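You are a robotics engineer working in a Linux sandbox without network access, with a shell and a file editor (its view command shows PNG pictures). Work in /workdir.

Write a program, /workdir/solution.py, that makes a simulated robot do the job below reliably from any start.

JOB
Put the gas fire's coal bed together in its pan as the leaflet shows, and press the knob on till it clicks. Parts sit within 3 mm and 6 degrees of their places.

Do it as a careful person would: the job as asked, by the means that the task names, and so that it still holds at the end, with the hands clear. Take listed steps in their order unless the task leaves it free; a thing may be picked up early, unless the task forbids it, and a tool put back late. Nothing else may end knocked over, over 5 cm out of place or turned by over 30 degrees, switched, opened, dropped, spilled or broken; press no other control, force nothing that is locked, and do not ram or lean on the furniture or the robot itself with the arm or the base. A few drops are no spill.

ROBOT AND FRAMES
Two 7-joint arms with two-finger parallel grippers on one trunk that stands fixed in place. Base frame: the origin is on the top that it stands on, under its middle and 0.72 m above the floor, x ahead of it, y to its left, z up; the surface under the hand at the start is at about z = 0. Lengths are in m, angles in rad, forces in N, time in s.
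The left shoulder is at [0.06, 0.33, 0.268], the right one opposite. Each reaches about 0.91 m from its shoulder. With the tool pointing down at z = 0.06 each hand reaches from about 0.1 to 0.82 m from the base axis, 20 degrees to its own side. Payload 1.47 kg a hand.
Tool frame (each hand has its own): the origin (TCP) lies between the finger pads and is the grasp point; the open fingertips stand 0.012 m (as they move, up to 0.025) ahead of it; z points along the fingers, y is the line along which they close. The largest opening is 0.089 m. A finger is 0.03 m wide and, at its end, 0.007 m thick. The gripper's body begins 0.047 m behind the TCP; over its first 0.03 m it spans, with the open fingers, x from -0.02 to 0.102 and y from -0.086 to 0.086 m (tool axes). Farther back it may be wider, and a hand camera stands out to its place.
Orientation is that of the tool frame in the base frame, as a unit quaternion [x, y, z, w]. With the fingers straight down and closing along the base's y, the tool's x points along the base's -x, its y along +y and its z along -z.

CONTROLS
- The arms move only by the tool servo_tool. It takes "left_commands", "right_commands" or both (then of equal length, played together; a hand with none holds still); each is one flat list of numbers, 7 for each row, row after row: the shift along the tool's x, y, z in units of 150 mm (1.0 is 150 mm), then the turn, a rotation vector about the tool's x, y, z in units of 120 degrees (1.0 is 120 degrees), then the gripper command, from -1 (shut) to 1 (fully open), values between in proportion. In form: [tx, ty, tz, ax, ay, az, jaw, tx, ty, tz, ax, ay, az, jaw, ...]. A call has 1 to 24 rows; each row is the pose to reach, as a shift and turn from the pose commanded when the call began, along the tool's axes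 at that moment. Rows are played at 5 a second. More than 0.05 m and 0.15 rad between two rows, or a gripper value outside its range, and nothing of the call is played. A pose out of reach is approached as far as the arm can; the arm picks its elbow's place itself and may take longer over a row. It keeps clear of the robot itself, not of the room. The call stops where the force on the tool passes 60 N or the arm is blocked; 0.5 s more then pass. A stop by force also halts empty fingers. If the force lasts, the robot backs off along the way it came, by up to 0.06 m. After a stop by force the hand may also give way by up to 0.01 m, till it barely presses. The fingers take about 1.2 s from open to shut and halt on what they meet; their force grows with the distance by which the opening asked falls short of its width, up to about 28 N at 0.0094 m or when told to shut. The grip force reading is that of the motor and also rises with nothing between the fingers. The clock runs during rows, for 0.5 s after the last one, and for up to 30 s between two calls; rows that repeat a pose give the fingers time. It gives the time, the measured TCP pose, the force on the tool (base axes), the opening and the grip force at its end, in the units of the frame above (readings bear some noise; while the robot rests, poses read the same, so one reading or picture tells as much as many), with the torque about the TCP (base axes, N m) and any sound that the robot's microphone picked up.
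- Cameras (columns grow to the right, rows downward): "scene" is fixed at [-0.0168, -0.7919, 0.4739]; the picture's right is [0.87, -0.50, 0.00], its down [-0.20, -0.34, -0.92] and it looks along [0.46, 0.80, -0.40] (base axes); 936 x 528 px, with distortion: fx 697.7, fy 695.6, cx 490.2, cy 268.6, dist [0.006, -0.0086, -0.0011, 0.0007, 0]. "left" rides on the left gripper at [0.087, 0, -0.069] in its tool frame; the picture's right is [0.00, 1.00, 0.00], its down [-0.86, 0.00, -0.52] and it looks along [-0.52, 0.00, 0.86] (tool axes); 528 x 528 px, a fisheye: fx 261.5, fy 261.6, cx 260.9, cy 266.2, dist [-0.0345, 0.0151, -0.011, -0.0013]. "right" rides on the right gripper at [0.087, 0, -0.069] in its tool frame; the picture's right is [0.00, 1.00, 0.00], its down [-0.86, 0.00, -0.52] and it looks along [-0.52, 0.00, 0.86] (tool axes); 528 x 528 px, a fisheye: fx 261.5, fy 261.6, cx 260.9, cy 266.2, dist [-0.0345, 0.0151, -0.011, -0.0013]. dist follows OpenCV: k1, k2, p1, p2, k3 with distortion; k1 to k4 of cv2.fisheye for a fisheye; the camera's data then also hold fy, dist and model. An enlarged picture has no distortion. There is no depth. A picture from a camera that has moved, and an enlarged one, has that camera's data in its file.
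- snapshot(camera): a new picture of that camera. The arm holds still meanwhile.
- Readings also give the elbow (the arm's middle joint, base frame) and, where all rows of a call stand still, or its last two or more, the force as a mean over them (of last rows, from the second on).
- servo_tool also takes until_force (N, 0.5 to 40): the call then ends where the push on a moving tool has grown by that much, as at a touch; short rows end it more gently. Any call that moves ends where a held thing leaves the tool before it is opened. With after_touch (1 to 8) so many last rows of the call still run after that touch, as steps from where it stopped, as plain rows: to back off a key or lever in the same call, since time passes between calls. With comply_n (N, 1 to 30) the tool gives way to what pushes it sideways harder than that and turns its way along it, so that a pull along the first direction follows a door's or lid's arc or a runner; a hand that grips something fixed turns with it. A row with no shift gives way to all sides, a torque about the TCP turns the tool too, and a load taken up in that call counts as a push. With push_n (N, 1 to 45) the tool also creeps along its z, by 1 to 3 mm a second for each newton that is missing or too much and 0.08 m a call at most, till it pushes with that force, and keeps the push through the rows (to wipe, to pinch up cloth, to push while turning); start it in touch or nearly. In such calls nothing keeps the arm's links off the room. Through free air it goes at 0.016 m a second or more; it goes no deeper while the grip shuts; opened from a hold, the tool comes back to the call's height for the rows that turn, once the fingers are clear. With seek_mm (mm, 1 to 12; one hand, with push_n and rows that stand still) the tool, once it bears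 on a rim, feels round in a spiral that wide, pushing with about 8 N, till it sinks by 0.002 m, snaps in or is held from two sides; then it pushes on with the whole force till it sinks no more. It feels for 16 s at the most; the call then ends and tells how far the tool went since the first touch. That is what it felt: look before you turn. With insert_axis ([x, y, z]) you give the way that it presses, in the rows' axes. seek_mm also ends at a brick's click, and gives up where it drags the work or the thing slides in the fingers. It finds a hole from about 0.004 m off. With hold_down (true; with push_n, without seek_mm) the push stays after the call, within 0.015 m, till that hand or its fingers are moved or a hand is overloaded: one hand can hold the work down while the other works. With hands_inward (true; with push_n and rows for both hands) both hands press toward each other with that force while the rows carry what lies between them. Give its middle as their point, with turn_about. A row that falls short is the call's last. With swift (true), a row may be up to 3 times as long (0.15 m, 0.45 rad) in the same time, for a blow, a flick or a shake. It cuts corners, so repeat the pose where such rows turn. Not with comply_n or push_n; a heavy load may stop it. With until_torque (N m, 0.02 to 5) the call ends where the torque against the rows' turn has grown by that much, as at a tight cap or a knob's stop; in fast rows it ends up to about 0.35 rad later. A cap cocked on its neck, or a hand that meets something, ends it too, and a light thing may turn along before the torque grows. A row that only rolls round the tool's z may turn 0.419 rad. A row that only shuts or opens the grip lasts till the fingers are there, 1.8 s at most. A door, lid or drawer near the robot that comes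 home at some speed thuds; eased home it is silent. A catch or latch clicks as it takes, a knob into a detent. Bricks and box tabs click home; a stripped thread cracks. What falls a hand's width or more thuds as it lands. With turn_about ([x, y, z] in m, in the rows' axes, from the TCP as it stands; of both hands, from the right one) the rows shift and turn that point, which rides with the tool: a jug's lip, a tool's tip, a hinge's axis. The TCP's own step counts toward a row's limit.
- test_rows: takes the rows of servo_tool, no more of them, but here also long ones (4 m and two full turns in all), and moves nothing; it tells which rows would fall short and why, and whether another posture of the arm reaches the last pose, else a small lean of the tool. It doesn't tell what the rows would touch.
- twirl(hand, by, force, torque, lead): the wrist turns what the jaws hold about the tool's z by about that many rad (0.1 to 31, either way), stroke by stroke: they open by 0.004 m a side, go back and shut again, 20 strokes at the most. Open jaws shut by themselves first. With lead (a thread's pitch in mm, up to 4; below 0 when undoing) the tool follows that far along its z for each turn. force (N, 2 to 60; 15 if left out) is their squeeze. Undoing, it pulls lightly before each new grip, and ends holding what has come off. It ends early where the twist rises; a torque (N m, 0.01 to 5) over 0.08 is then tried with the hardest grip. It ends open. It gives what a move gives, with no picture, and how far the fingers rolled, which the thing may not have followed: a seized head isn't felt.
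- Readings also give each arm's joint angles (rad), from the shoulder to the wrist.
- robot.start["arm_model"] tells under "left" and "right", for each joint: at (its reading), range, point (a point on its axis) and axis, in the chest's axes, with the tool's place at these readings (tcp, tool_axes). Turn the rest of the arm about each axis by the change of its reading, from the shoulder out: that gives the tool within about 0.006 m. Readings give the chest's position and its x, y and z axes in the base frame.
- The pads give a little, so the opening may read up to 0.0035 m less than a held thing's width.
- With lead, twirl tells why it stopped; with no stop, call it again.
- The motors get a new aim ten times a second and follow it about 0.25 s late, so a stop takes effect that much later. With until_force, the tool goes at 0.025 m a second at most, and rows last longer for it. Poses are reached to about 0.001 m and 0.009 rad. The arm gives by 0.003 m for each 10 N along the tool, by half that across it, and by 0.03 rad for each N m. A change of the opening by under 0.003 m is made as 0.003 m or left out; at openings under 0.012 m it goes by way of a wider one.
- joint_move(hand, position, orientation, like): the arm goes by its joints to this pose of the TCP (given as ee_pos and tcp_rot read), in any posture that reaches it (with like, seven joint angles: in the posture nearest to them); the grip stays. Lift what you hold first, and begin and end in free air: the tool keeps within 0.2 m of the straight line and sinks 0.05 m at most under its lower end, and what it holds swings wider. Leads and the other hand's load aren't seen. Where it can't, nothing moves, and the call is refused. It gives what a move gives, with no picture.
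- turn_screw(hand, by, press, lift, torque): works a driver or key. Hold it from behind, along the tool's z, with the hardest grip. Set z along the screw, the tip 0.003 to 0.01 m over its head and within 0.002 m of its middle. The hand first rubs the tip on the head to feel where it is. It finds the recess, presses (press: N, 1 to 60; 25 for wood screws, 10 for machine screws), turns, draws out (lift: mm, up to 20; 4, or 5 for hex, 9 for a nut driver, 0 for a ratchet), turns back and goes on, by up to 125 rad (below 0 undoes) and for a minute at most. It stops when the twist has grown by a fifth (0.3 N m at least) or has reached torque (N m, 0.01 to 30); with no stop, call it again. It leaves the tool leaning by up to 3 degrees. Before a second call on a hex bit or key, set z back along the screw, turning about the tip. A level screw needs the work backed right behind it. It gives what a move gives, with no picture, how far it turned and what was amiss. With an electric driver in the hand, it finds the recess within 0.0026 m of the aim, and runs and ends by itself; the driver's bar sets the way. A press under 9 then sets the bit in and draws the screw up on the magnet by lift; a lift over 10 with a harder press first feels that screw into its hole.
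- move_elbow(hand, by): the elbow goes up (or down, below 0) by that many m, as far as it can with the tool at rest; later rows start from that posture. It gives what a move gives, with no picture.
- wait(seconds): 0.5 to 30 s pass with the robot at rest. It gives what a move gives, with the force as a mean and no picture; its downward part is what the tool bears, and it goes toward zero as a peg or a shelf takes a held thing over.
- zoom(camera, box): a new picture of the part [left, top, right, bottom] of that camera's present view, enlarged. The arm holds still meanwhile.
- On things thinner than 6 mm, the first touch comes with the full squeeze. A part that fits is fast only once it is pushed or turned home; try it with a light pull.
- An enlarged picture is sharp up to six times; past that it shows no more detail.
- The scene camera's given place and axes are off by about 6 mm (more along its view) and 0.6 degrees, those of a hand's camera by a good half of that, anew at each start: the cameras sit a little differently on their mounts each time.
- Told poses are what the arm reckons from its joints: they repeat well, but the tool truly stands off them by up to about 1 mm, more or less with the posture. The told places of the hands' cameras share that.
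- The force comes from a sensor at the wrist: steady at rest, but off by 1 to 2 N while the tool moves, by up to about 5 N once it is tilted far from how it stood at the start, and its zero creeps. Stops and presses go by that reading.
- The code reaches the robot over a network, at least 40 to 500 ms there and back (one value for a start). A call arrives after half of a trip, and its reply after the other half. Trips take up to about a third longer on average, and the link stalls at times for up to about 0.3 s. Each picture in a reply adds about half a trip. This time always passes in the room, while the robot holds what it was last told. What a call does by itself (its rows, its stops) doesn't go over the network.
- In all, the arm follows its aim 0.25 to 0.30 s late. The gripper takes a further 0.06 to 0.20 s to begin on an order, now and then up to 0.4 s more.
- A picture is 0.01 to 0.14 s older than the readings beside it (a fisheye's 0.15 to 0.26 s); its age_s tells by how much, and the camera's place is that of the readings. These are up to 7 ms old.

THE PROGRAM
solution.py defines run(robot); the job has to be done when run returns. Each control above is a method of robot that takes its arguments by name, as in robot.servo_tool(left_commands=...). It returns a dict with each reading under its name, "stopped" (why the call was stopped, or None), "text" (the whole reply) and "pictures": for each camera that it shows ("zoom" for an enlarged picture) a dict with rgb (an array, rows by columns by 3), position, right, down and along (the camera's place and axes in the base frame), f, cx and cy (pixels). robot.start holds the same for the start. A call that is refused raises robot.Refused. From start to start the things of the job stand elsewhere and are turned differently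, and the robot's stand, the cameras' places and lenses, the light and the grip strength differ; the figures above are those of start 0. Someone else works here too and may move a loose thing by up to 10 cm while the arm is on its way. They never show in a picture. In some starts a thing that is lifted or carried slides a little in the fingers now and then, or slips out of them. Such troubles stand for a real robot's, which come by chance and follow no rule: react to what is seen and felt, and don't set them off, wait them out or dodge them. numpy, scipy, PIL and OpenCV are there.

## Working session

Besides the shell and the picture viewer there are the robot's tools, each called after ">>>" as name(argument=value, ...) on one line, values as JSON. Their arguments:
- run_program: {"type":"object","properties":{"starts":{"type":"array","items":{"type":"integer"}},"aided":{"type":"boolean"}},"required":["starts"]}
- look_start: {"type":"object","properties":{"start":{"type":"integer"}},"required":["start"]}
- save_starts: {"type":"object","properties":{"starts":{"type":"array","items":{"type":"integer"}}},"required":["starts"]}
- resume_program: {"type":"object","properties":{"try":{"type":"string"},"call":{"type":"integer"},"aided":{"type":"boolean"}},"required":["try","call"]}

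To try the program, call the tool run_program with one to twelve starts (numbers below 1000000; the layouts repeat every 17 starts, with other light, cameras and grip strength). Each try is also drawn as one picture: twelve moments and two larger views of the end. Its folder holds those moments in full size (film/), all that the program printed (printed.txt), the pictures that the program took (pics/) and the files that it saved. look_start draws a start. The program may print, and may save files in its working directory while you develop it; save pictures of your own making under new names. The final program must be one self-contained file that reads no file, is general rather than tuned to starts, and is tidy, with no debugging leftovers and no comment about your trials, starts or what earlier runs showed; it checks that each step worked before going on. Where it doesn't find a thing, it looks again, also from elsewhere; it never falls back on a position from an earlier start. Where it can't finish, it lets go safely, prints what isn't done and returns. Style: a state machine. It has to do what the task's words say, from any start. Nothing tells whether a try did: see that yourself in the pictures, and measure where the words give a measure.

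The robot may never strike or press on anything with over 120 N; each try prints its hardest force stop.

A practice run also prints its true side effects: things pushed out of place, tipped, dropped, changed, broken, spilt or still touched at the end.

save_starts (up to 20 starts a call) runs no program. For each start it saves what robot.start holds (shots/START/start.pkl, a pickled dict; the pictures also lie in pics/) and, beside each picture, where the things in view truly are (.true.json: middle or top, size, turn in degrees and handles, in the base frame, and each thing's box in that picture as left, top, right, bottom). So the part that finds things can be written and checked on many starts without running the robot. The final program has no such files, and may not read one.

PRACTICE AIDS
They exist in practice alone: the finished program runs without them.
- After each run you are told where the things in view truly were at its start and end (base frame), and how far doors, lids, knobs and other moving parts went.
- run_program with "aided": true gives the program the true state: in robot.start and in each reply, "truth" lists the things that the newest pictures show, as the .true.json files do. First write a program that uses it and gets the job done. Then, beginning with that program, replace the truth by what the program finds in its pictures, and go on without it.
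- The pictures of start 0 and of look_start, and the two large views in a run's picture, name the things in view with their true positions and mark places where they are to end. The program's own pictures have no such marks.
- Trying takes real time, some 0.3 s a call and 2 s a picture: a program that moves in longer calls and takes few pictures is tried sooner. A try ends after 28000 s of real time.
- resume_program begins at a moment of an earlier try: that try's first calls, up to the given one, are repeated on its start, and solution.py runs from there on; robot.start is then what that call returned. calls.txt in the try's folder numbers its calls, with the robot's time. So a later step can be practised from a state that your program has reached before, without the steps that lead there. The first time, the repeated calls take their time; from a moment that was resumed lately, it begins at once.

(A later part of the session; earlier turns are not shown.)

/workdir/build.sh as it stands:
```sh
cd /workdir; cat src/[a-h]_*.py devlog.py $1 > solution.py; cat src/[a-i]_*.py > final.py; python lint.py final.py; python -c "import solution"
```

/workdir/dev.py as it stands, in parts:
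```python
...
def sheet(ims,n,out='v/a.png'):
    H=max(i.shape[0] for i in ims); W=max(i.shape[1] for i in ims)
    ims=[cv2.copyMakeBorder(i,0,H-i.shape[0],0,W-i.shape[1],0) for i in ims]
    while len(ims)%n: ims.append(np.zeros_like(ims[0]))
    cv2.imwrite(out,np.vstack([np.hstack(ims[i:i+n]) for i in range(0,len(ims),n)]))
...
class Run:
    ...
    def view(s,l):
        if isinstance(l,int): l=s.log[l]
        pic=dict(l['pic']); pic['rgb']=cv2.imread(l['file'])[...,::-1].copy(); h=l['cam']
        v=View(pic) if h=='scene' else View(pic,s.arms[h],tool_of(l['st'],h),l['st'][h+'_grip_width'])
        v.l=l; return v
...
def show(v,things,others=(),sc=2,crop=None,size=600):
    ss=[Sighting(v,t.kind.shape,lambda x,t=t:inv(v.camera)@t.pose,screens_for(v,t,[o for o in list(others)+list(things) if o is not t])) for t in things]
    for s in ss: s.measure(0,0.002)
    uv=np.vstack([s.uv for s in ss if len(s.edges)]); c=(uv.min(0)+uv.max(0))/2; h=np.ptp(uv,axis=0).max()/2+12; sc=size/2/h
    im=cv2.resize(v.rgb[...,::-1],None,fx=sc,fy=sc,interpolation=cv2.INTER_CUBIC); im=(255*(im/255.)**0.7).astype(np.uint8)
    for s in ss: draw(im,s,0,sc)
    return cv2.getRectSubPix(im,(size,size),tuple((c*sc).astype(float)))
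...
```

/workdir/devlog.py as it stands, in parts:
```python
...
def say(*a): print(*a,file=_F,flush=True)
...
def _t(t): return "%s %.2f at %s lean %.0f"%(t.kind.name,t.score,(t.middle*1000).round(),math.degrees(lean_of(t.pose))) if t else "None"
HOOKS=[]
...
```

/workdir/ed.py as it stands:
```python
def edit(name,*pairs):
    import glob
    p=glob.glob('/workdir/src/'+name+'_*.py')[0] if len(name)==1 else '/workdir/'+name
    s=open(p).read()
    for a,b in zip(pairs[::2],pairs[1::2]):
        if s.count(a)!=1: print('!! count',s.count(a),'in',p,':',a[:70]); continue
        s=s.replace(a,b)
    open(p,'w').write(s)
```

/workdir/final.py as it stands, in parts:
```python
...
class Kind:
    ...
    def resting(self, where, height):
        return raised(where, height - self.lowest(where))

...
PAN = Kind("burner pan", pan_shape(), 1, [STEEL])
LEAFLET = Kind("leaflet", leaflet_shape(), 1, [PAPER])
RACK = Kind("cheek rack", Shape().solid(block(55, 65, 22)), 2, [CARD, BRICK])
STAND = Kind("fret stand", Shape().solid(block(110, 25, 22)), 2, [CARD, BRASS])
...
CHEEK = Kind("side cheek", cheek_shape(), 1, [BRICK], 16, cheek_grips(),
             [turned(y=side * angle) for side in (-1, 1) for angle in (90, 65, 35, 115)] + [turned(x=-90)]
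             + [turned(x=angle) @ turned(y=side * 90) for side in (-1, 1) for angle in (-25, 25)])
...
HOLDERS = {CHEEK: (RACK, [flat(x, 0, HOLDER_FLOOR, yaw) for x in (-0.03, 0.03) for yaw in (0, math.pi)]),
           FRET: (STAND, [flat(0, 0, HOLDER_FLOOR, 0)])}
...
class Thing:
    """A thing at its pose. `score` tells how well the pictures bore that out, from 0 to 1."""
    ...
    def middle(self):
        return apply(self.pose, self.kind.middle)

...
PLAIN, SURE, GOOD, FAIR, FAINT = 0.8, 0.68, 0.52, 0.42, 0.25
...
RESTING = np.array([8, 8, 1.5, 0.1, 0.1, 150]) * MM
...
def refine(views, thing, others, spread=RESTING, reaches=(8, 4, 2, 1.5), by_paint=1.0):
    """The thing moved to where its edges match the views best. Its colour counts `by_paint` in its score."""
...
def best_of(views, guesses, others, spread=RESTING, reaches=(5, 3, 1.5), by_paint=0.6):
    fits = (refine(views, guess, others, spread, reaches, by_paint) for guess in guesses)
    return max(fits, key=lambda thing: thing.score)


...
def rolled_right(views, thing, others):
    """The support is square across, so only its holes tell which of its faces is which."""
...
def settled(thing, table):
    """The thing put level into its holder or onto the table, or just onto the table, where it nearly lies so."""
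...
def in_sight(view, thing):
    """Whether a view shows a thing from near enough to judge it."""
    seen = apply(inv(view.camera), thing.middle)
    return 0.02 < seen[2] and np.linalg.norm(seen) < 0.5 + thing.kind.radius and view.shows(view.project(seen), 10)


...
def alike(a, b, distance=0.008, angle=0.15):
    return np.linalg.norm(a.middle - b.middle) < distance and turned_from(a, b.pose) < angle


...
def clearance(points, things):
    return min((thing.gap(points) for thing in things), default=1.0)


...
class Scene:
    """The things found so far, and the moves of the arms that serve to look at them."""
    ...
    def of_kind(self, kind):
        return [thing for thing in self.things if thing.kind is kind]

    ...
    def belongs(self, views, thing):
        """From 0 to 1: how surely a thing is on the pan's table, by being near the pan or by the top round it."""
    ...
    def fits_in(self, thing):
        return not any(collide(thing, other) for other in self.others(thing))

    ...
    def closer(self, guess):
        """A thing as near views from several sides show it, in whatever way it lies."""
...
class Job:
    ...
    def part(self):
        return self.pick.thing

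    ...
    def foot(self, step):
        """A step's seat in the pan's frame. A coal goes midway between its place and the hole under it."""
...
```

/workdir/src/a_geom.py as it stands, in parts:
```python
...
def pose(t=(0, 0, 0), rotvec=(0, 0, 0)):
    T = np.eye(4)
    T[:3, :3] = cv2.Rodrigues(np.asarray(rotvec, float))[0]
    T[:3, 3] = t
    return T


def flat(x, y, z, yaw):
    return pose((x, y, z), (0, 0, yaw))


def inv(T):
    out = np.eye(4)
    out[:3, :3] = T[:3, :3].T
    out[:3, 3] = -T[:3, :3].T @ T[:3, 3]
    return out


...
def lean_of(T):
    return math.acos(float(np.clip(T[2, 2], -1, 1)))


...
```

View /workdir/runs/042_start1003/film.png

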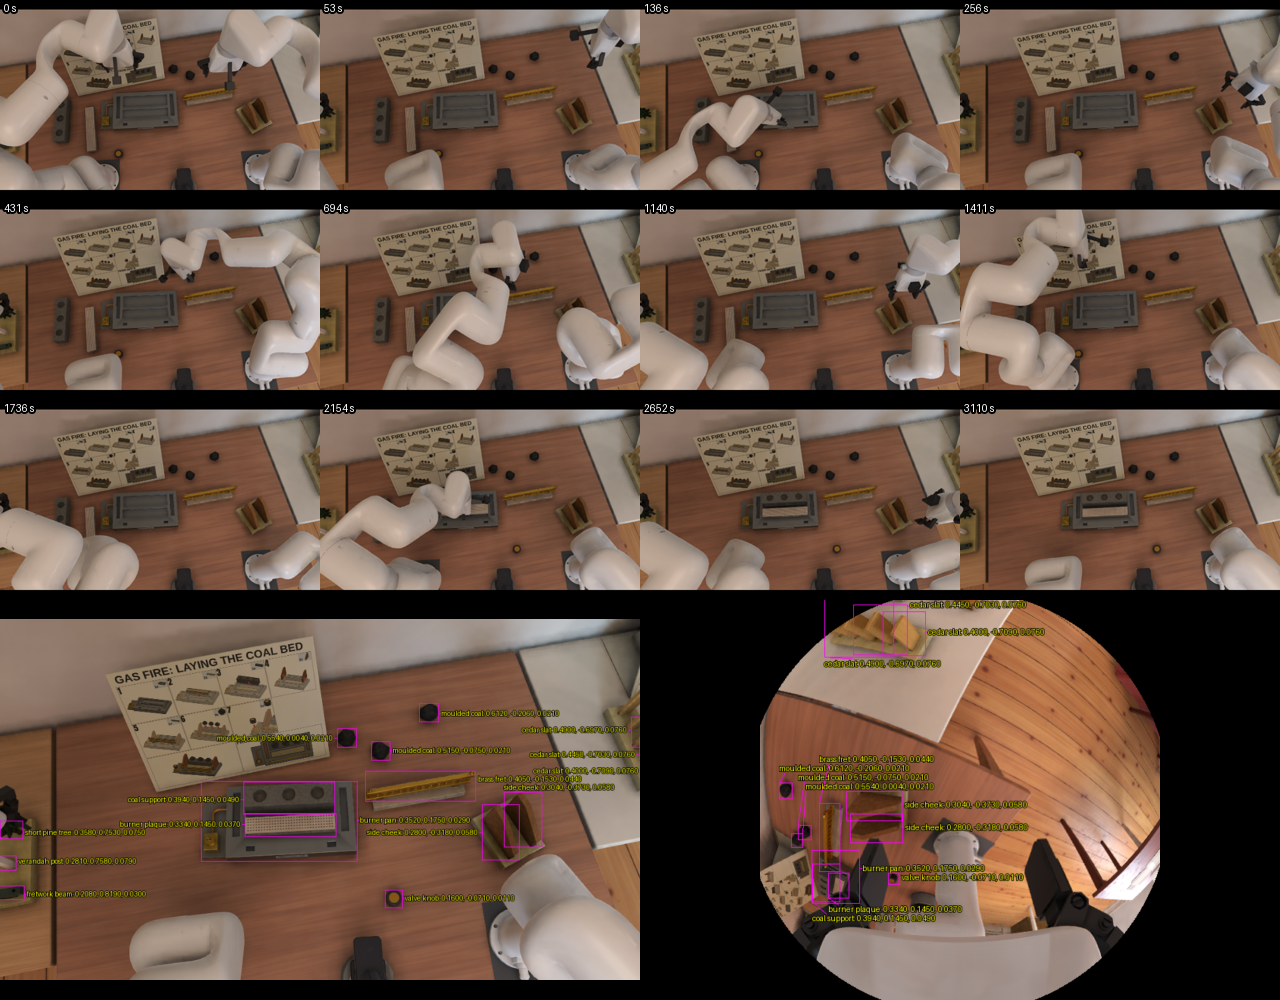

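```bash
cd /workdir && cp final.py final_042.py; ls runs/042_start1003/pics | head -40; ls runs/042_start1003/pics | wc -l; cat plan_dev.py; cat dev.py | head -80
```

```text
000_left.json
000_left.png
000_right.json
000_right.png
000_scene.json
000_scene.png
016_left.json
016_left.png
021_left.json
021_left.png
026_left.json
026_left.png
035_right.json
035_right.png
040_right.json
040_right.png
044_right.json
044_right.png
051_right.json
051_right.png
057_right.json
057_right.png
062_right.json
062_right.png
072_left.json
072_left.png
078_left.json
078_left.png
083_left.json
083_left.png
090_left.json
090_left.png
095_left.json
095_left.png
1003_left.json
1003_left.png
1008_left.json
1008_left.png
1012_left.json
1012_left.png
764
from dev import *
for f in sorted(glob.glob('/workdir/src/[e-h]_*.py')): exec(compile(open(f).read(),f,'exec'))
START=pickle.load(open(sorted(glob.glob('shots/*/start.pkl'))[0],'rb'))
NAMES={k.name:k for k in (PAN,RACK,STAND,PLAQUE,SUPPORT,CHEEK,FRET,COAL,KNOB,LEAFLET)}
class FakeRobot:
    Refused=ValueError
    def __init__(s,st={}): s.start=dict(START); s.start.update(st)
    def test_rows(s,**k): return {"text":"ok"}
def job_of(l):
    job=Job(FakeRobot(l['st'])); sc=job.scene; cur=None
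    for name,T,seated,moving in l['things']:
        t=Thing(NAMES[name],T); sc.things.append(t)
        if seated: sc.seated.append(t)
        if moving: cur=t
        if name=='burner pan': sc.pan=t
    sc.table=l['table']; sc.ground=l['ground']; sc.on_table=l.get('on_table') or sc.on_table+[t.middle[:2] for t in sc.things]
    sc.beyond=[Thing({k.name:k for k in(WALL,NEIGHBOUR)}[n],T) for n,T in l.get('beyond',[])]
    for a in job.arms:
        a.mount=l['mounts'][a.name]
        if 'gripped' in l: a.gripped,a.slide=l['gripped'][a.name]
    return job,sc,cur
def layout(i):
    job=Job(FakeRobot()); sc=job.scene
    for t in pickle.load(open('layouts.pkl','rb'))[i]:
        if t['name'] in KINDS: sc.things.append(Thing(KINDS[t['name']],from_truth(t)))
    sc.pan=sc.of_kind(PAN)[0]; sc.table=sc.pan.pose[2,3]; sc.on_table+=[t.middle[:2] for t in sc.things]
    for a in job.arms: a.aim=a.parked
    return job,sc
def lean_deg(T): return round(math.degrees(lean_of(T@TOOL_DOWN)))
def with_beyond(sc,name):
    B={**pickle.load(open('beyond0.pkl','rb')),**pickle.load(open('beyond1.pkl','rb'))}
    sc.beyond=[Thing({k.name:k for k in(WALL,NEIGHBOUR)}[n],T) for n,T in B[name]]
import pickle,glob,sys
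for f in sorted(glob.glob('/workdir/src/[a-d]_*.py')): exec(compile(open(f).read(),f,'exec'))
np.set_printoptions(precision=3,suppress=True,linewidth=170)
def tool_of(st,h): return pose(st[h+'_ee_pos'],Rotation.from_quat(st[h+'_tcp_rot']).as_rotvec())
def overlay(s,x,sc=1.0,reach=0.002):
    s.measure(x,reach)
    im=cv2.resize(s.view.rgb[...,::-1],None,fx=sc,fy=sc,interpolation=cv2.INTER_CUBIC)
    return draw(im,s,x,sc)
def draw(im,s,x,sc=1.0):
    if len(s.edges):
        gap,tr=s.match(x,0.6*MM)
        for u,t in zip(s.uv,tr):
            cv2.circle(im,(int((u[0]+.5)*sc*16-8),int((u[1]+.5)*sc*16-8)),14,(0,255,0) if t>0.4 else (255,0,255),-1,cv2.LINE_AA,4)
    return im
def sheet(ims,n,out='v/a.png'):
    H=max(i.shape[0] for i in ims); W=max(i.shape[1] for i in ims)
    ims=[cv2.copyMakeBorder(i,0,H-i.shape[0],0,W-i.shape[1],0) for i in ims]
    while len(ims)%n: ims.append(np.zeros_like(ims[0]))
    cv2.imwrite(out,np.vstack([np.hstack(ims[i:i+n]) for i in range(0,len(ims),n)]))
def rectify(view,rel,xs,ys,res,plane=lambda X,Y:np.stack([X,Y,0*X],-1),grid=10):
    X,Y=np.meshgrid(np.arange(xs[0],xs[1],res),np.arange(ys[1],ys[0],-res))
    uv=view.project(apply(rel,plane(X,Y)*MM))
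    im=view.sample(uv,view.rgb)[...,::-1].copy()
    for x in np.arange(math.ceil(xs[0]/grid)*grid,xs[1],grid):
        c=int(round((x-xs[0])/res)); cv2.putText(im,f'{x:g}',(c-8,10),0,0.35,(0,255,255))
        for y in np.arange(math.ceil(ys[0]/grid)*grid,ys[1],grid):
            cv2.drawMarker(im,(c,int(round((ys[1]-y)/res))),(0,255,255),0,5)
    for y in np.arange(math.ceil(ys[0]/grid)*grid,ys[1],grid): cv2.putText(im,f'{y:g}',(0,int((ys[1]-y)/res)+4),0,0.35,(0,255,255))
    return im
KINDS={k.name:k for k in (PAN,RACK,STAND,PLAQUE,SUPPORT,CHEEK,FRET,COAL,KNOB)}; KINDS["gas fire leaflet"]=LEAFLET
def from_truth(t):
    k=KINDS[t["name"]]; T=flat(t["centre"][0],t["centre"][1],t["foot_top_z"][0],math.radians(t["yaw"]))
    return T@pose((0.03,0,0)) if k is PAN else T
class FakeArm:
    def __init__(s,name): s.name=name; s.mount=np.eye(4); s.grey=0
class Run:
    def __init__(s,d):
        s.d=d if d.startswith('runs') else glob.glob('runs/'+d)[0]; s.log=pickle.load(open(s.d+'/log.pkl','rb')); s.arms={h:FakeArm(h) for h in('left','right')}
        fs=[f for f in sorted(glob.glob(s.d+'/pics/*.png'),key=lambda f:int(f.split('/')[-1].split('_')[0])) if not f.split('/')[-1].startswith('000')]
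        if len(fs)!=len(s.log): print('count mismatch',s.d,len(fs),len(s.log))
        for l,f in zip(s.log,fs): l['file']=f
    def view(s,l):
        if isinstance(l,int): l=s.log[l]
        pic=dict(l['pic']); pic['rgb']=cv2.imread(l['file'])[...,::-1].copy(); h=l['cam']
        v=View(pic) if h=='scene' else View(pic,s.arms[h],tool_of(l['st'],h),l['st'][h+'_grip_width'])
        v.l=l; return v
    def views(s,tag): return [s.view(l) for l in s.log if l['tag'].startswith(tag)]
def truths(v,kind=None): return [Thing(KINDS[t['name']],from_truth(t)) for t in v.l['truth'] if t['name'] in KINDS and (kind is None or KINDS[t['name']] is kind)]
def mounted(d):
    R=Run(d); M=pickle.load(open('mounts.pkl','rb'))
    for h,a in R.arms.items(): a.mount=M.get((R.d,h),np.eye(4)); a.pan=M.get((R.d,h,'pan'))
    return R
def show(v,things,others=(),sc=2,crop=None,size=600):
    ss=[Sighting(v,t.kind.shape,lambda x,t=t:inv(v.camera)@t.pose,screens_for(v,t,[o for o in list(others)+list(things) if o is not t])) for t in things]
    for s in ss: s.measure(0,0.002)
    uv=np.vstack([s.uv for s in ss if len(s.edges)]); c=(uv.min(0)+uv.max(0))/2; h=np.ptp(uv,axis=0).max()/2+12; sc=size/2/h
    im=cv2.resize(v.rgb[...,::-1],None,fx=sc,fy=sc,interpolation=cv2.INTER_CUBIC); im=(255*(im/255.)**0.7).astype(np.uint8)
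    for s in ss: draw(im,s,0,sc)
    return cv2.getRectSubPix(im,(size,size),tuple((c*sc).astype(float)))
def levelled(d):
    R=mounted(d); R.table=[t for x in R.log[:4] for t in x['truth'] if t['name']=='burner pan'][0]['foot_top_z'][0]
    for h,a in R.arms.items():
        if a.pan is None: continue
        a.mount=shifted(a.mount,np.array([0,-0.52,0.86])*(a.pan[2,3]-R.table)); a.pan=a.pan.copy(); a.pan[2,3]=R.table
    return R
def crop(v,shape,rel,c,h,size=500):
    s=Sighting(v,shape,lambda x:rel); s.measure(0,0.002); sc=size/2/h
    im=cv2.resize(v.rgb[...,::-1],None,fx=sc,fy=sc,interpolation=cv2.INTER_CUBIC); im=(255*(im/255.)**0.55).astype(np.uint8); draw(im,s,0,sc)
    return cv2.getRectSubPix(im,(size,size),(c[0]*sc,c[1]*sc))
```

```bash
cd /workdir && cat > stock.py <<'EOF'

HOOKS.append(lambda job,name,state: (lambda:None) if name=="take_stock" else None)
_hunt=Scene.hunt
_n=[0]
def _h(s,k,*a):
    _n[0]+=1
    if _n[0]>1: say("    HUNT skipped",k.name); return None
    return _hunt(s,k,*a)
Scene.hunt=_h
_bel=Scene.belongs
def _b(s,v,t):
    r=_bel(s,v,t)
    if r<0.95 and t.score>0.5: say("      belongs %.2f"%r,_t(t))
    return r
Scene.belongs=_b
EOF
python - <<'EOF'
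from ed import edit
edit('dev.py',"        v.l=l; return v","        v.l=l; v.rgb=pic['rgb']; return v")
EOF
sh build.sh stock.py
```

```text
(no output)
```

>>> run_program(starts=[1003], aided=true)

```text
start 1003: the program ran to its end; ended at 1227 s after 628 calls; force stops 0; side effects: none; picture: runs/043_start1003/film.png
truly, at the start (base frame, m): burner pan middle [0.352, 0.175, 0.029], turned -90.0 degrees; burner plaque middle [0.28, 0.391, 0.013], turned 5.0 degrees; coal support middle [0.326, 0.517, 0.025], turned 1.0 degrees; moulded coal middle [0.554, 0.004, 0.021], turned -82.0 degrees; moulded coal middle [0.515, -0.075, 0.021], turned 14.0 degrees; moulded coal middle [0.612, -0.206, 0.021], turned 86.0 degrees; side cheek middle [0.28, -0.318, 0.058], turned -66.0 degrees; side cheek middle [0.304, -0.373, 0.058], turned -66.0 degrees; brass fret middle [0.405, -0.153, 0.044], turned -83.0 degrees; valve knob middle [0.161, 0.267, 0.011], turned -156.0 degrees; gas fire leaflet middle [0.576, 0.269, 0.132], turned -81.0 degrees; fret stand middle [0.405, -0.153, 0.011], turned -83.0 degrees; cheek rack middle [0.292, -0.346, 0.011], turned -66.0 degrees
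truly, at the end (base frame, m): burner pan middle [0.352, 0.175, 0.029], turned -90.0 degrees; burner plaque middle [0.28, 0.391, 0.013], turned 5.0 degrees; coal support middle [0.326, 0.517, 0.025], turned 1.0 degrees; moulded coal middle [0.554, 0.004, 0.021], turned -82.0 degrees; moulded coal middle [0.515, -0.075, 0.021], turned 14.0 degrees; moulded coal middle [0.612, -0.206, 0.021], turned 86.0 degrees; side cheek middle [0.28, -0.318, 0.058], turned -66.0 degrees; side cheek middle [0.304, -0.373, 0.058], turned -66.0 degrees; brass fret middle [0.405, -0.153, 0.044], turned -83.0 degrees; fret stand middle [0.405, -0.153, 0.011], turned -83.0 degrees; cedar slat middle [0.4, -0.709, 0.076], turned -82.0 degrees; cedar slat middle [0.445, -0.703, 0.076], turned -82.0 degrees; cedar slat middle [0.49, -0.697, 0.076], turned -82.0 degrees; cheek rack middle [0.292, -0.346, 0.011], turned -66.0 degrees; gas fire leaflet middle [0.576, 0.269, 0.132], turned -81.0 degrees; cedar slat middle [0.534, -0.692, 0.076], turned -82.0 degrees
```

```bash
cd /workdir && cut -c1-190 runs/043_start1003/dev.txt | grep -v "test_rows" | head -90
```

```text
start call 0 t 0 cpu 0
find_pan call 9 t 22 cpu 0
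    guesses burner pan 1 []
    guesses burner pan 1 [(0.76, [352, 175, 26], 0), (0.54, [352, 133, 26], 0), (0.54, [398, 114, 27], 0)]
    guesses burner pan 1 [(0.81, [353, 174, 27], 0), (0.69, [352, 114, 27], 0), (0.51, [352, 83, 28], 0)]
    guesses burner pan 1 []
    guesses burner pan 1 []
    guesses burner pan 1 [(0.9, [351, 173, 25], 0), (0.65, [349, 113, 25], 0), (0.48, [407, 173, 12], 0)]
    guesses burner pan 1 [(0.9, [351, 173, 25], 0), (0.65, [349, 113, 25], 0), (0.48, [407, 173, 12], 0)]
    guesses leaflet 6 [(0.59, [576, 267, 132], 0), (0.49, [573, 267, 123], 0)]
calibrate call 36 t 58 cpu 18
    calib right True [-0.8 -2.1  0.9] [-3.8  3.8  2.7] err [-1.3 -1.4 -3.6] tilt 0/0 dyaw -1
    calib left True [-0.3  1.5  3.7] [-1.5  4.4 -1.1] err [-0.1 -0.2 -2.4] tilt 0/0 dyaw -1
take_stock call 67 t 135 cpu 23
    edges [('thin', 0.644, 7.8), ('thin', 0.562, 5.4), ('wall', 0.736, 7.4)] ['leaflet 0.59 at [575. 268. 132.] lean 0']
    guesses burner plaque 12 [(0.71, [280, 390, 11], 0), (0.33, [389, -150, 11], 0), (0.32, [343, 396, 10], 0)]
    guesses coal support 12 [(0.72, [326, 517, 22], 0), (0.33, [296, 516, 22], 0), (0.3, [277, 516, 22], 0)]
    guesses fret stand 12 [(0.44, [403, -155, 7], 0), (0.44, [308, 704, 12], 0), (0.37, [397, -108, 5], 0)]
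    closer fret stand 0.71 at [ 405. -153.    9.] lean 0 err [ 0.2  0.2 -2. ] tilt 0/0 dyaw 0 call 75
    guesses cheek rack 12 [(0.42, [291, -346, 10], 0), (0.32, [304, -377, 10], 0), (0.29, [293, -354, 9], 0)]
    closer cheek rack 0.47 at [ 291. -347.    9.] lean 0 err [-1.4 -1.2 -2. ] tilt 0/0 dyaw 0 call 86
    guesses side cheek 12 [(0.35, [279, -319, 57], 0), (0.29, [303, -373, 57], 0)]
    closer side cheek 0.52 at [ 278. -319.   56.] lean 0 err [-1.6 -1.3 -2. ] tilt 0/0 dyaw 0 call 108
    closer side cheek 0.48 at [ 303. -373.   56.] lean 0 err [-1.  -0.3 -2. ] tilt 0/0 dyaw -0 call 130
    guesses side cheek 12 []
    guesses brass fret 12 [(0.5, [405, -153, 44], 0), (0.35, [401, -126, 45], 0), (0.34, [398, -98, 46], 0)]
    closer brass fret 0.53 at [ 403. -153.   43.] lean 0 err [-1.5  0.2 -1.4] tilt 0/0 dyaw -0 call 150
    guesses moulded coal 12 [(0.55, [555, -1, 14], 0), (0.54, [611, -209, 17], 0), (0.53, [515, -78, 17], 0)]
    closer moulded coal 0.74 at [553.   3.  19.] lean 0 err [-1.4 -0.7 -1.9] tilt 0/0 dyaw 1 call 172
    guesses moulded coal 12 [(0.54, [611, -209, 17], 0), (0.53, [515, -78, 17], 0)]
    closer moulded coal 0.83 at [ 611. -206.   19.] lean 0 err [-1.3  0.3 -1.9] tilt 0/0 dyaw -0 call 180
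    guesses moulded coal 12 [(0.53, [515, -78, 17], 0)]
    closer moulded coal 0.87 at [514. -75.  19.] lean 0 err [-1.3 -0.4 -1.9] tilt 0/0 dyaw 0 call 188
    guesses valve knob 12 [(0.69, [161, 267, 9], 0), (0.29, [373, 307, 6], 0), (0.29, [141, 276, 10], 0)]
    guesses side cheek 3 [(0.5, [538, -7, 104], 93), (0.44, [279, -317, 57], 3), (0.4, [303, -372, 56], 2)]
    closer side cheek 0.18 at [498. -15. 125.] lean 93 err [218.4 302.8  67.3] tilt 93/0 dyaw -98 call 221
    closer side cheek 0.51 at [ 278. -319.   56.] lean 0 err [-1.7 -1.1 -2. ] tilt 0/0 dyaw 0 call 242
    closer side cheek 0.48 at [ 303. -373.   56.] lean 0 err [-1. -0. -2.] tilt 0/0 dyaw 0 call 264
    guesses side cheek 3 [(0.49, [358, -52, 78], 5), (0.48, [370, -51, 79], 2), (0.46, [620, 648, 46], 36)]
    closer side cheek 0.24 at [ 377. -106.   69.] lean 11 err [ 97.  211.7  11.4] tilt 11/0 dyaw -106 call 300
    closer side cheek 0.18 at [625. 659.  40.] lean 38 err [345.3 976.8 -18.3] tilt 38/0 dyaw 86 call 322
    closer side cheek 0.20 at [480. 124. 101.] lean 69 err [199.9 441.9  43.1] tilt 69/0 dyaw -113 call 343
    guesses side cheek 5 [(0.28, [508, 136, 95], 84)]
    closer side cheek 0.22 at [498. 133.  89.] lean 84 err [218.2 450.8  31.1] tilt 84/0 dyaw -113 call 384
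      joint_move left 387 None
    guesses side cheek 5 [(0.32, [292, -351, 19], 90), (0.33, [305, -369, 55], 87), (0.3, [331, -26, 45], 37)]
    closer side cheek 0.21 at [ 296. -367.   24.] lean 90 err [ -7.8   6.2 -34.1] tilt 90/0 dyaw 5 call 430
    closer side cheek 0.40 at [ 304. -372.   66.] lean 89 err [0.1 1.2 8.5] tilt 89/0 dyaw 180 call 452
    closer side cheek 0.18 at [341. -25.  52.] lean 38 err [ 61.1 293.   -6.2] tilt 38/0 dyaw -27 call 473
    guesses side cheek 3 [(0.42, [345, -15, 37], 36), (0.44, [294, -376, 53], 5), (0.36, [280, -346, 19], 113)]
    closer side cheek 0.19 at [340.  -7.  29.] lean 41 err [ 60.  311.4 -28.9] tilt 41/0 dyaw -34 call 508
    closer side cheek 0.50 at [ 304. -374.   56.] lean 0 err [ 0. -1. -2.] tilt 0/0 dyaw -0 call 531
    closer side cheek 0.25 at [ 279. -346.   11.] lean 112 err [ -0.9 -28.5 -47.1] tilt 112/0 dyaw -6 call 552
      joint_move right 556 None
    guesses side cheek 3 [(0.53, [376, -84, 119], 7), (0.47, [376, -86, 120], 15), (0.46, [375, -81, 122], 84)]
    closer side cheek 0.26 at [ 378. -114.  119.] lean 11 err [ 98.4 203.9  60.8] tilt 11/0 dyaw -108 call 588
    closer side cheek 0.24 at [370. -67.  33.] lean 75 err [ 90.3 251.1 -24.5] tilt 75/0 dyaw 72 call 608
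    closer side cheek 0.25 at [ 385. -111.  144.] lean 101 err [104.9 206.8  85.6] tilt 101/0 dyaw -112 call 628
    HUNT side cheek None 
    HUNT skipped side cheek
    HUNT side cheek None 
<lambda> call 628 t 1226 cpu 905
END ok calls 628 pics 142 t 1226 cpu 905 elbows {'left': (0.3869, 347), 'right': (0.361, 533)} {}
```

```bash
cd /workdir && cat > t58.py <<'EOF'
from plan_dev import *
R=Run('043_start1003')
for a in R.arms.values(): a.mount=R.log[-1]['mounts'][a.name]
vs=[R.view(l) for l in R.log if 108<l['n']<=130]
ch=[Thing(CHEEK,flat(0.303,-0.373,R.log[-1]['table']+0.008,math.radians(-66))),Thing(CHEEK,flat(0.278,-0.319,R.log[-1]['table']+0.008,math.radians(-66)))]
rack=Thing(RACK,flat(0.291,-0.347,R.log[-1]['table'],math.radians(-66)))
for others in ([],[rack],[ch[1]],[rack,ch[1]]):
    t=refine(vs,ch[0],others,RESTING,(5,3,1.5),0.6); t0=refine(vs,ch[0],others,RESTING,(5,3,1.5),0.0);print(len(others),t.score,t0.score,[round(refine([v],t,others,RESTING*0.1,(1.5,),0).score,2) for v in vs])
sheet([show(v,[t],[rack,ch[1]],size=480) for v in vs]+[cv2.resize(vs[0].rgb[...,::-1],(480,480))],3)
EOF
python t58.py
```

```text
0 0.47970228683751337 0.47970228683751337 [np.float64(0.67), np.float64(0.59), np.float64(0.43), np.float64(0.56), np.float64(0.5)]
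1 0.5563658141426909 0.5563658141426909 [np.float64(0.81), np.float64(0.72), np.float64(0.44), np.float64(0.71), np.float64(0.59)]
1 0.4973794463302203 0.4973794463302203 [np.float64(0.67), np.float64(0.59), np.float64(0.42), np.float64(0.56), np.float64(0.61)]
2 0.5563658141426909 0.5563658141426909 [np.float64(0.81), np.float64(0.72), np.float64(0.44), np.float64(0.71), np.float64(0.59)]
```

View /workdir/v/a.png

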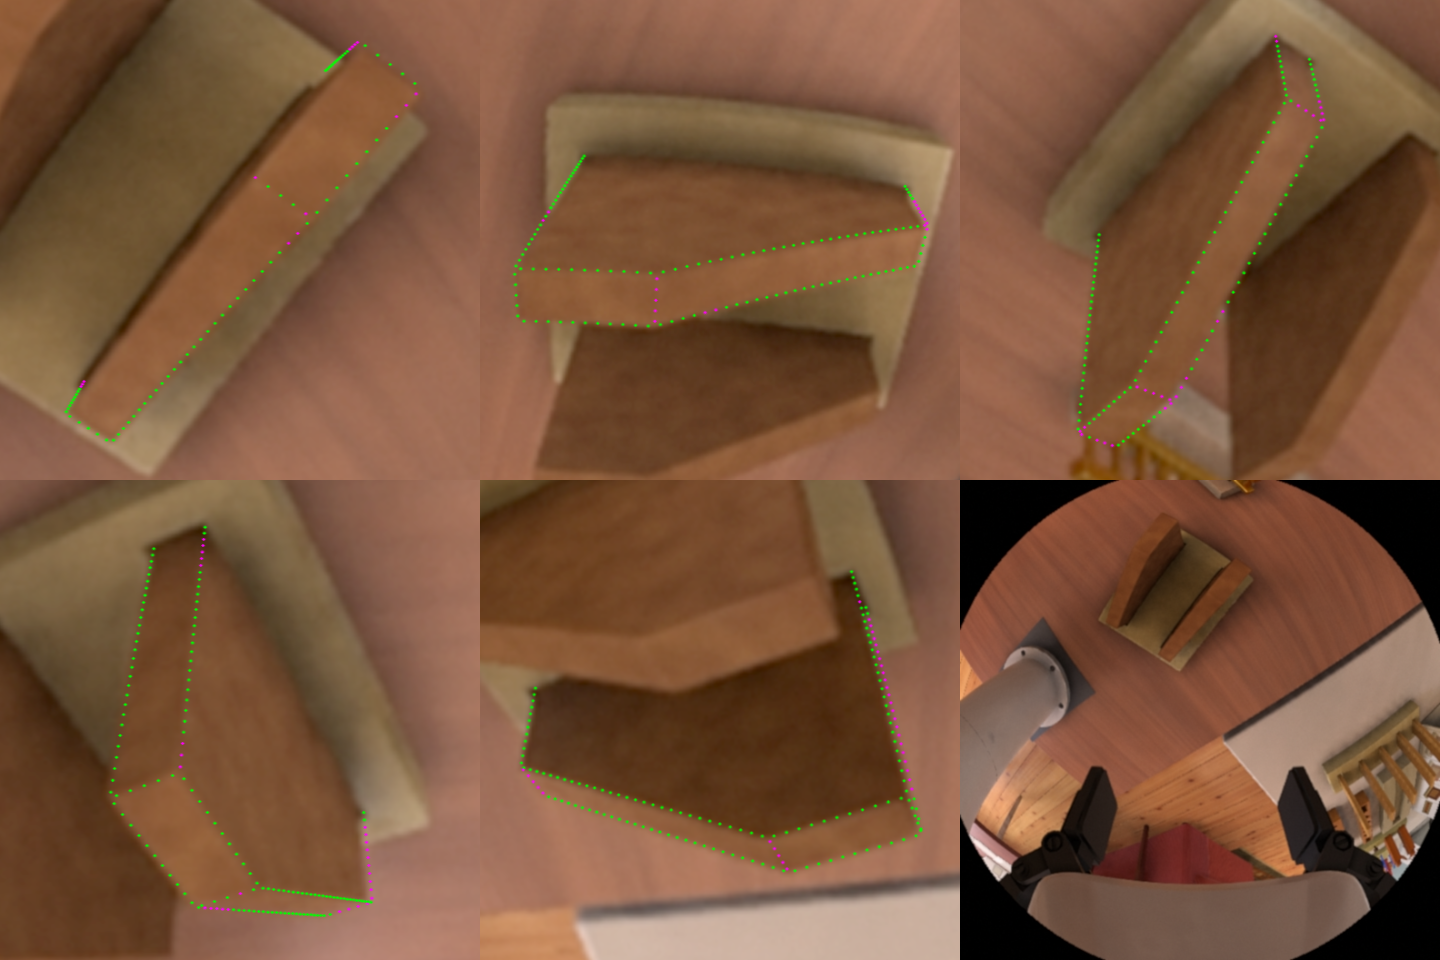

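```bash
cd /workdir && cat > t59.py <<'EOF'
import re,glob,numpy as np,collections,sys
D=collections.defaultdict(list)
for f in sorted(glob.glob('runs/*/dev.txt')):
    if int(f[5:8])<int(sys.argv[1]): continue
    for l in open(f):
        m=re.search(r'closer (\D+) (\S+) at .*lean (\d+) err \[(.*?)\] tilt (\d+)/(\d+) dyaw (\S+)',l)
        if m:
            e=np.abs([float(x) for x in m[4].split()]); ok=e.max()<7 and (abs(int(m[5])-int(m[6]))<12)
            if int(m[3])==0 and m[1] not in('moulded coal','valve knob'): ok&=abs(float(m[7]))<8
            D[m[1],int(m[3])==0,bool(ok)].append((float(m[2]),f[5:18],e.max()))
for k in sorted(D):
    v=sorted(D[k],reverse=not k[2]); print(k,len(v),'median %.2f'%np.median([x[0] for x in v]),[(x[0],x[1][:3]+x[1][9:].strip('/'),int(x[2])) if not k[2] else x[0] for x in v[:6 if k[2] else 4]])
EOF
python t59.py 24
```

```text
('brass fret', False, False) 12 median 0.41 [(0.51, '025144', 21), (0.45, '025131', 66), (0.43, '038175', 19), (0.43, '025131', 39)]
('brass fret', False, True) 17 median 0.76 [0.61, 0.64, 0.64, 0.69, 0.69, 0.72]
('brass fret', True, False) 1 median 0.50 [(0.5, '025146', 8)]
('brass fret', True, True) 67 median 0.69 [0.47, 0.5, 0.52, 0.53, 0.57, 0.58]
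('burner plaque', True, False) 1 median 0.41 [(0.41, '041189', 14)]
('burner plaque', True, True) 14 median 0.85 [0.69, 0.76, 0.78, 0.82, 0.83, 0.83]
('cheek rack', True, False) 2 median 0.43 [(0.46, '037159', 786), (0.4, '041188', 12)]
('cheek rack', True, True) 59 median 0.61 [0.47, 0.5, 0.5, 0.5, 0.5, 0.51]
('coal support', False, False) 1 median 0.10 [(0.1, '038178', 107)]
('coal support', False, True) 1 median 0.74 [0.74]
('coal support', True, True) 15 median 0.77 [0.66, 0.69, 0.69, 0.71, 0.72, 0.73]
('fret stand', True, True) 44 median 0.71 [0.56, 0.56, 0.62, 0.62, 0.63, 0.63]
('moulded coal', False, False) 13 median 0.55 [(0.94, '030163', 22), (0.74, '025144', 6), (0.7, '025131', 1), (0.67, '025146', 8)]
('moulded coal', False, True) 11 median 0.79 [0.66, 0.73, 0.74, 0.76, 0.79, 0.79]
('moulded coal', True, False) 3 median 0.39 [(0.61, '025143', 1), (0.39, '025128', 488), (0.25, '025128', 85)]
('moulded coal', True, True) 96 median 0.92 [0.74, 0.75, 0.79, 0.8, 0.81, 0.82]
('side cheek', False, False) 76 median 0.24 [(0.67, '025128', 25), (0.51, '027147', 63), (0.41, '025128', 339), (0.4, '0431003', 8)]
('side cheek', False, True) 38 median 0.70 [0.29, 0.43, 0.5, 0.58, 0.59, 0.62]
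('side cheek', True, False) 1 median 0.23 [(0.23, '035150', 116)]
('side cheek', True, True) 118 median 0.72 [0.48, 0.48, 0.5, 0.51, 0.52, 0.58]
('valve knob', False, False) 2 median 0.18 [(0.21, '041183', 97), (0.16, '030149', 89)]
('valve knob', False, True) 8 median 0.78 [0.72, 0.76, 0.76, 0.78, 0.78, 0.81]
('valve knob', True, True) 33 median 0.86 [0.7, 0.72, 0.72, 0.73, 0.73, 0.74]
```

```bash
cd /workdir && cat > t60.py <<'EOF'
from plan_dev import *
import re
def blur(v):
    g=v.rgb.astype(np.float32).mean(2)
    col=g[395:450,240:290].mean(1) if 0 else None
    gx,gy=cv2.Sobel(g,cv2.CV_32F,1,0),cv2.Sobel(g,cv2.CV_32F,0,1); m=np.hypot(gx,gy)
    g2=cv2.GaussianBlur(g,(0,0),1.5); m2=np.hypot(cv2.Sobel(g2,cv2.CV_32F,1,0),cv2.Sobel(g2,cv2.CV_32F,0,1))
    Y,X=np.mgrid[:528,:528]; ins=np.hypot(X-262,Y-266)<240
    k=(m2>np.percentile(m2[ins],99.3))&ins; r=np.percentile(m[k]/m2[k],85)
    return 1.5/np.sqrt(r*r-1), g[ins].mean()
for d in sorted(glob.glob('runs/03[078]*')+glob.glob('runs/04[13]*')):
    R=Run(d); out=d[5:]
    for l in open(d+'/dev.txt'):
        m=re.search(r'calib (\w+) True \[(.*?)\] \[(.*?)\] err \[(.*?)\]',l)
        if m:
            v=R.view([x for x in R.log if x['cam']==m[1]][0]); out+='  %s blur %.2f lum %3d err %s'%(m[1][0],*blur(v),m[4])
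    print(out)
EOF
python t60.py
```

```text
030_start149  r blur 0.92 lum 118 err -0.3  0.5 -0.7  l blur 0.89 lum 114 err -0.8 -0.2 -1.9
030_start153  r blur 0.92 lum 134 err  0.9  0.6 -0.8  l blur 0.95 lum 107 err  0.1  0.7 -1.8
030_start162  r blur 1.21 lum 112 err -0.4 -1.  -1.3  l blur 1.16 lum  76 err -0.1  0.2 -0.7
030_start163  r blur 1.02 lum 115 err  1.3  0.2 -2.1  l blur 0.89 lum  89 err  0.7  0.7 -1.5
030_start165  r blur 0.88 lum 129 err -0.3  0.1 -0.9  l blur 1.07 lum 104 err  0.3 -0.4 -0.7
030_start166  r blur 0.82 lum 110 err -0.8  0.1 -0.7  l blur 1.00 lum  81 err -0.6 -0.  -0.6
037_start154  r blur 0.84 lum 116 err -0.1  0.2 -1.5  l blur 0.89 lum  83 err  0.9 -0.4 -0.6
037_start155  r blur 0.90 lum 118 err -0.8  0.3 -1.9  l blur 1.27 lum 104 err -1.3 -0.2 -1.5
037_start156  r blur 0.72 lum  99 err -1.4  0.1 -2.2  l blur 0.74 lum  89 err -1.   0.2 -1.9
037_start157  r blur 0.81 lum  89 err -0.6  0.2 -0.6  l blur 0.71 lum  73 err -0.4  0.6 -1.3
037_start158  r blur 0.93 lum  84 err -0.9 -0.7 -2.4  l blur 0.87 lum  99 err  0.6 -1.  -1.4
037_start159  r blur 0.80 lum 114 err  0.3  0.1 -1.6  l blur 0.90 lum 100 err -0.1  0.7 -2.1
037_start160  r blur 0.75 lum  91 err  0.3  0.1 -2.   l blur 0.76 lum  87 err -1.2 -0.1 -2.2
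037_start161  r blur 1.11 lum 122 err -0.5 -0.1 -0.9  l blur 0.76 lum  95 err -0.5 -0.2 -1.9
037_start163  r blur 1.02 lum 115 err  1.4  0.4 -2.   l blur 0.88 lum  89 err  0.8  0.7 -1.5
037_start164  r blur 0.91 lum 113 err -0.  -0.2 -2.   l blur 0.85 lum 104 err -0.6  0.1 -2. 
037_start167  r blur 0.95 lum 102 err  0.6  0.  -0.3  l blur 1.06 lum  89 err  0.3  1.  -0.3
037_start168  r blur 0.96 lum 115 err -0.3  0.3 -2.   l blur 1.05 lum  88 err  0.5  0.9 -2. 
038_start170  r blur 0.74 lum  96 err -0.2 -0.4 -2.1  l blur 0.78 lum 100 err -0.3 -0.9 -1.5
038_start171  r blur 0.92 lum 111 err -0.5  0.3 -1.9  l blur 0.91 lum  92 err -0.6  0.6 -1.8
038_start172  r blur 0.91 lum 112 err  0.5 -0.1 -2.   l blur 0.85 lum 108 err  0.6 -0.  -1.4
038_start173  r blur 0.80 lum  99 err  0.7  0.8 -0.9  l blur 0.88 lum  94 err  0.1  1.  -1.4
038_start174  r blur 0.85 lum 132 err -0.7 -0.5 -2.3  l blur 0.84 lum 100 err -0.5  0.3 -1.6
038_start175  r blur 0.98 lum  94 err  1.   0.8 -0.9  l blur 1.11 lum  84 err  0.6 -0.1 -1.2
038_start176  r blur 0.97 lum  90 err  0.4  0.7 -1.1  l blur 0.91 lum  77 err  0.4  0.1 -0.6
038_start177  r blur 0.71 lum  98 err -0.2 -0.7 -1.6  l blur 0.77 lum  93 err -0.1 -1.  -0.7
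038_start178  r blur 0.84 lum 104 err  0.1 -0.5 -2.   l blur 0.83 lum  82 err  0.  -0.4 -1.9
038_start179  r blur 0.91 lum 119 err  0.3 -0.7 -1.8  l blur 0.97 lum  95 err  0.9 -0.4 -1.3
041_start180  r blur 1.20 lum  83 err  0.4 -0.  -1.1  l blur 0.90 lum  80 err  0.1 -0.1 -1.5
041_start181  r blur 1.20 lum  94 err -0.3  0.3 -1.   l blur 0.74 lum  72 err -0.5  0.  -1.3
041_start182  r blur 0.84 lum 107 err  0.8 -0.7 -1.6  l blur 0.82 lum  70 err  0.6 -0.3 -1.2
041_start183  r blur 0.92 lum 114 err -1.1 -0.4 -1.5  l blur 0.73 lum  96 err -0.8 -0.1 -1.8
041_start184  r blur 1.18 lum 111 err -0.4  0.2 -0.8  l blur 0.83 lum 105 err -0.5 -0.1 -0.8
041_start185  r blur 0.91 lum 107 err  0.4 -0.9 -1.1  l blur 0.79 lum  81 err  0.5 -0.8 -0.7
041_start186  r blur 1.03 lum 115 err -0.8 -0.1 -1.5  l blur 0.80 lum 115 err -0.4  0.3 -0.8
041_start187  r blur 0.82 lum 112 err  0.2  0.1 -1.9  l blur 0.84 lum  94 err  0.3  0.2 -1.3
041_start188  r blur 0.95 lum 106 err -0.4 -0.2 -2.4  l blur 0.74 lum  91 err  0.1 -0.8 -1.5
041_start189  r blur 1.04 lum 128 err 2.1 1.  0.   l blur 0.89 lum 102 err  0.4  0.7 -1.6
041_start190  r blur 0.85 lum 109 err  0.1  0.6 -1.   l blur 1.04 lum  98 err -0.4  1.  -1.7
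041_start191  r blur 0.89 lum 112 err -0.4  0.  -1.2  l blur 0.75 lum 105 err -0.2 -0.7 -1.4
043_start1003  r blur 1.07 lum 108 err -1.3 -1.4 -3.6  l blur 0.89 lum  89 err -0.1 -0.2 -2.4
```

```bash
cd /workdir && python - <<'EOF'
from ed import edit
edit('g',
'''        thing = settled(rolled_right(views, thing, others), self.table)
        thing.score *= self.belongs(views, thing)
        return thing
''','''        thing = settled(rolled_right(views, thing, others), self.table)
        for holder in self.holders_for(thing)[:1]:
            thing.score = max(thing.score, best_of(views, [thing], others + [holder]).score)
        thing.score *= self.belongs(views, thing)
        return thing
''',
'''        """Look for one more thing of a kind in these views, and from close by where they leave doubt."""
        large, holder = kind in (PAN, LEAFLET), kind in (RACK, STAND)
        guesses = self.guesses(views, kind, near, fallen)
        fresh = (guess for guess in guesses if not any(alike(guess, other, 0.02, 0.3) for other in self.ruled_out))
        for guess in itertools.islice(fresh, 1 if holder else 3):
            thing = guess if large or (guess.score > SURE and not fallen) else self.closer(guess)
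            thing = thing if large else settled(thing, self.table)
            if thing.score > (FAIR if large else GOOD) and self.fits_in(thing):
                self.things.append(thing)
                self.add_holder(thing, views)
                if not holder:
                    self.on_table.append(thing.middle[:2])
                return thing
            if not large:
                self.ruled_out.append(guess)
        return None

    def add_holder(self, part, views):
        """Note the holder in which a part stands, if it isn't known yet."""
        holder, places = HOLDERS.get(part.kind, (None, ()))
        if holder and lean_of(part.pose) < 0.05 and clearance(part.pose[None, :3, 3], self.of_kind(holder)) > 0:
            starts = [Thing(holder, holder.resting(part.pose @ inv(place), self.table)) for place in places]
            thing = best_of([view for view in views if in_sight(view, part)] or views, starts, self.things)
            if thing.score > FAIR and self.fits_in(thing):
                self.things.append(thing)
''','''        """Look for one more thing of a kind in these views, and from close by where they leave doubt.

        For want of a good match, a fair one will do for a part that stands upright."""
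        large, fair = kind in (PAN, LEAFLET), []
        guesses = self.guesses(views, kind, near, fallen)
        fresh = (guess for guess in guesses if not any(alike(guess, other, 0.02, 0.3) for other in self.ruled_out))
        for guess in itertools.islice(fresh, 1 if kind in (RACK, STAND) else 3):
            thing = guess if large or (guess.score > SURE and not fallen) else self.closer(guess)
            thing = thing if large else settled(thing, self.table)
            if thing.score > FAIR and self.fits_in(thing):
                if large or thing.score > GOOD:
                    return self.note(thing, views)
                if kind.depth and lean_of(thing.pose) < 0.01:
                    fair.append(thing)
                    continue
            if not large:
                self.ruled_out.append(guess)
        return self.note(max(fair, key=lambda thing: thing.score), views) if fair else None

    def holders_for(self, part):
        """The ways in which a holder that isn't known yet may stand round a part's foot."""
        holder, places = HOLDERS.get(part.kind, (None, ()))
        if lean_of(part.pose) > 0.05 or clearance(part.pose[None, :3, 3], self.of_kind(holder)) <= 0:
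            return []
        return [Thing(holder, holder.resting(part.pose @ inv(place), self.table)) for place in places]

    def note(self, thing, views):
        """Add a thing to the known ones, and with it the holder in which the views show it."""
        self.things.append(thing)
        if thing.kind not in (RACK, STAND):
            self.on_table.append(thing.middle[:2])
        if starts := self.holders_for(thing):
            holder = best_of([view for view in views if in_sight(view, thing)] or views, starts, self.things)
            if holder.score > FAIR and self.fits_in(holder):
                self.things.append(holder)
        return thing
''')
EOF
grep -n add_holder src/*.py devlog.py; sh build.sh; python - <<'EOF'
import re,glob,numpy as np,collections
D=collections.defaultdict(list)
for f in sorted(glob.glob('/workdir/runs/*/dev.txt')):
    if int(f[14:17])<24: continue
    for l in open(f):
        if not l.startswith(' '): state=l
        m=re.search(r'sits True (\D+) (\S+) ',l)
        if m: D['sits',m[1]].append(float(m[2]))
        m=re.search(r'held (\S+) slid',l)
        if m: D['held',' '.join(state.split()[1:3])].append(float(m[1]))
        m=re.search(r'  pan \w+ (\S+) ',l)
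        if m: D['pan',state.split()[0]].append(float(m[1]))
        m=re.search(r"edges.*leaflet (\S+) ",l)
        if m: D['leaflet',''].append(float(m[1]))
for k in sorted(D): print(k,len(D[k]),np.median(D[k]),sorted(D[k])[:8])
EOF
```

```text
('held', 'brass fret') 294 0.86 [0.6, 0.63, 0.64, 0.68, 0.69, 0.7, 0.71, 0.72]
('held', 'burner plaque') 196 0.93 [0.8, 0.83, 0.84, 0.85, 0.85, 0.85, 0.86, 0.86]
('held', 'coal support') 202 0.88 [0.73, 0.76, 0.78, 0.8, 0.81, 0.81, 0.82, 0.82]
('held', 'moulded coal') 661 0.87 [0.45, 0.46, 0.46, 0.47, 0.47, 0.48, 0.57, 0.57]
('held', 'side cheek') 457 0.92 [0.47, 0.48, 0.5, 0.52, 0.52, 0.52, 0.56, 0.59]
('held', 'valve knob') 202 0.91 [0.51, 0.51, 0.59, 0.62, 0.63, 0.7, 0.74, 0.74]
('leaflet', '') 13 0.69 [0.58, 0.59, 0.61, 0.62, 0.64, 0.66, 0.69, 0.7]
('pan', 'align') 1230 0.78 [0.4, 0.4, 0.46, 0.47, 0.48, 0.49, 0.49, 0.49]
('pan', 'check') 502 0.78 [0.56, 0.56, 0.58, 0.58, 0.58, 0.6, 0.6, 0.6]
('pan', 'inspect') 615 0.74 [0.52, 0.57, 0.57, 0.59, 0.59, 0.59, 0.59, 0.6]
('sits', 'brass fret') 112 0.825 [0.59, 0.6, 0.68, 0.68, 0.69, 0.69, 0.69, 0.69]
('sits', 'burner plaque') 135 0.94 [0.78, 0.8, 0.81, 0.81, 0.81, 0.81, 0.83, 0.83]
('sits', 'coal support') 129 0.74 [0.56, 0.56, 0.57, 0.57, 0.57, 0.58, 0.59, 0.59]
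('sits', 'moulded coal') 326 0.82 [0.48, 0.5, 0.54, 0.6, 0.61, 0.61, 0.61, 0.63]
('sits', 'side cheek') 242 0.83 [0.69, 0.69, 0.7, 0.71, 0.72, 0.73, 0.74, 0.74]
('sits', 'valve knob') 48 0.91 [0.77, 0.77, 0.8, 0.8, 0.81, 0.81, 0.82, 0.82]
```

```bash
cd /workdir && python - <<'EOF'
from ed import edit
edit('g','''                if kind.depth and lean_of(thing.pose) < 0.01:
''','''                if kind in HOLDERS and lean_of(thing.pose) < 0.01:
''','''a fair one will do for a part that stands upright."""''','''a fair one will do for a thin part that stands upright."""''')
EOF
sh build.sh; awk 'length>120' final.py
```

```text
(no output)
```

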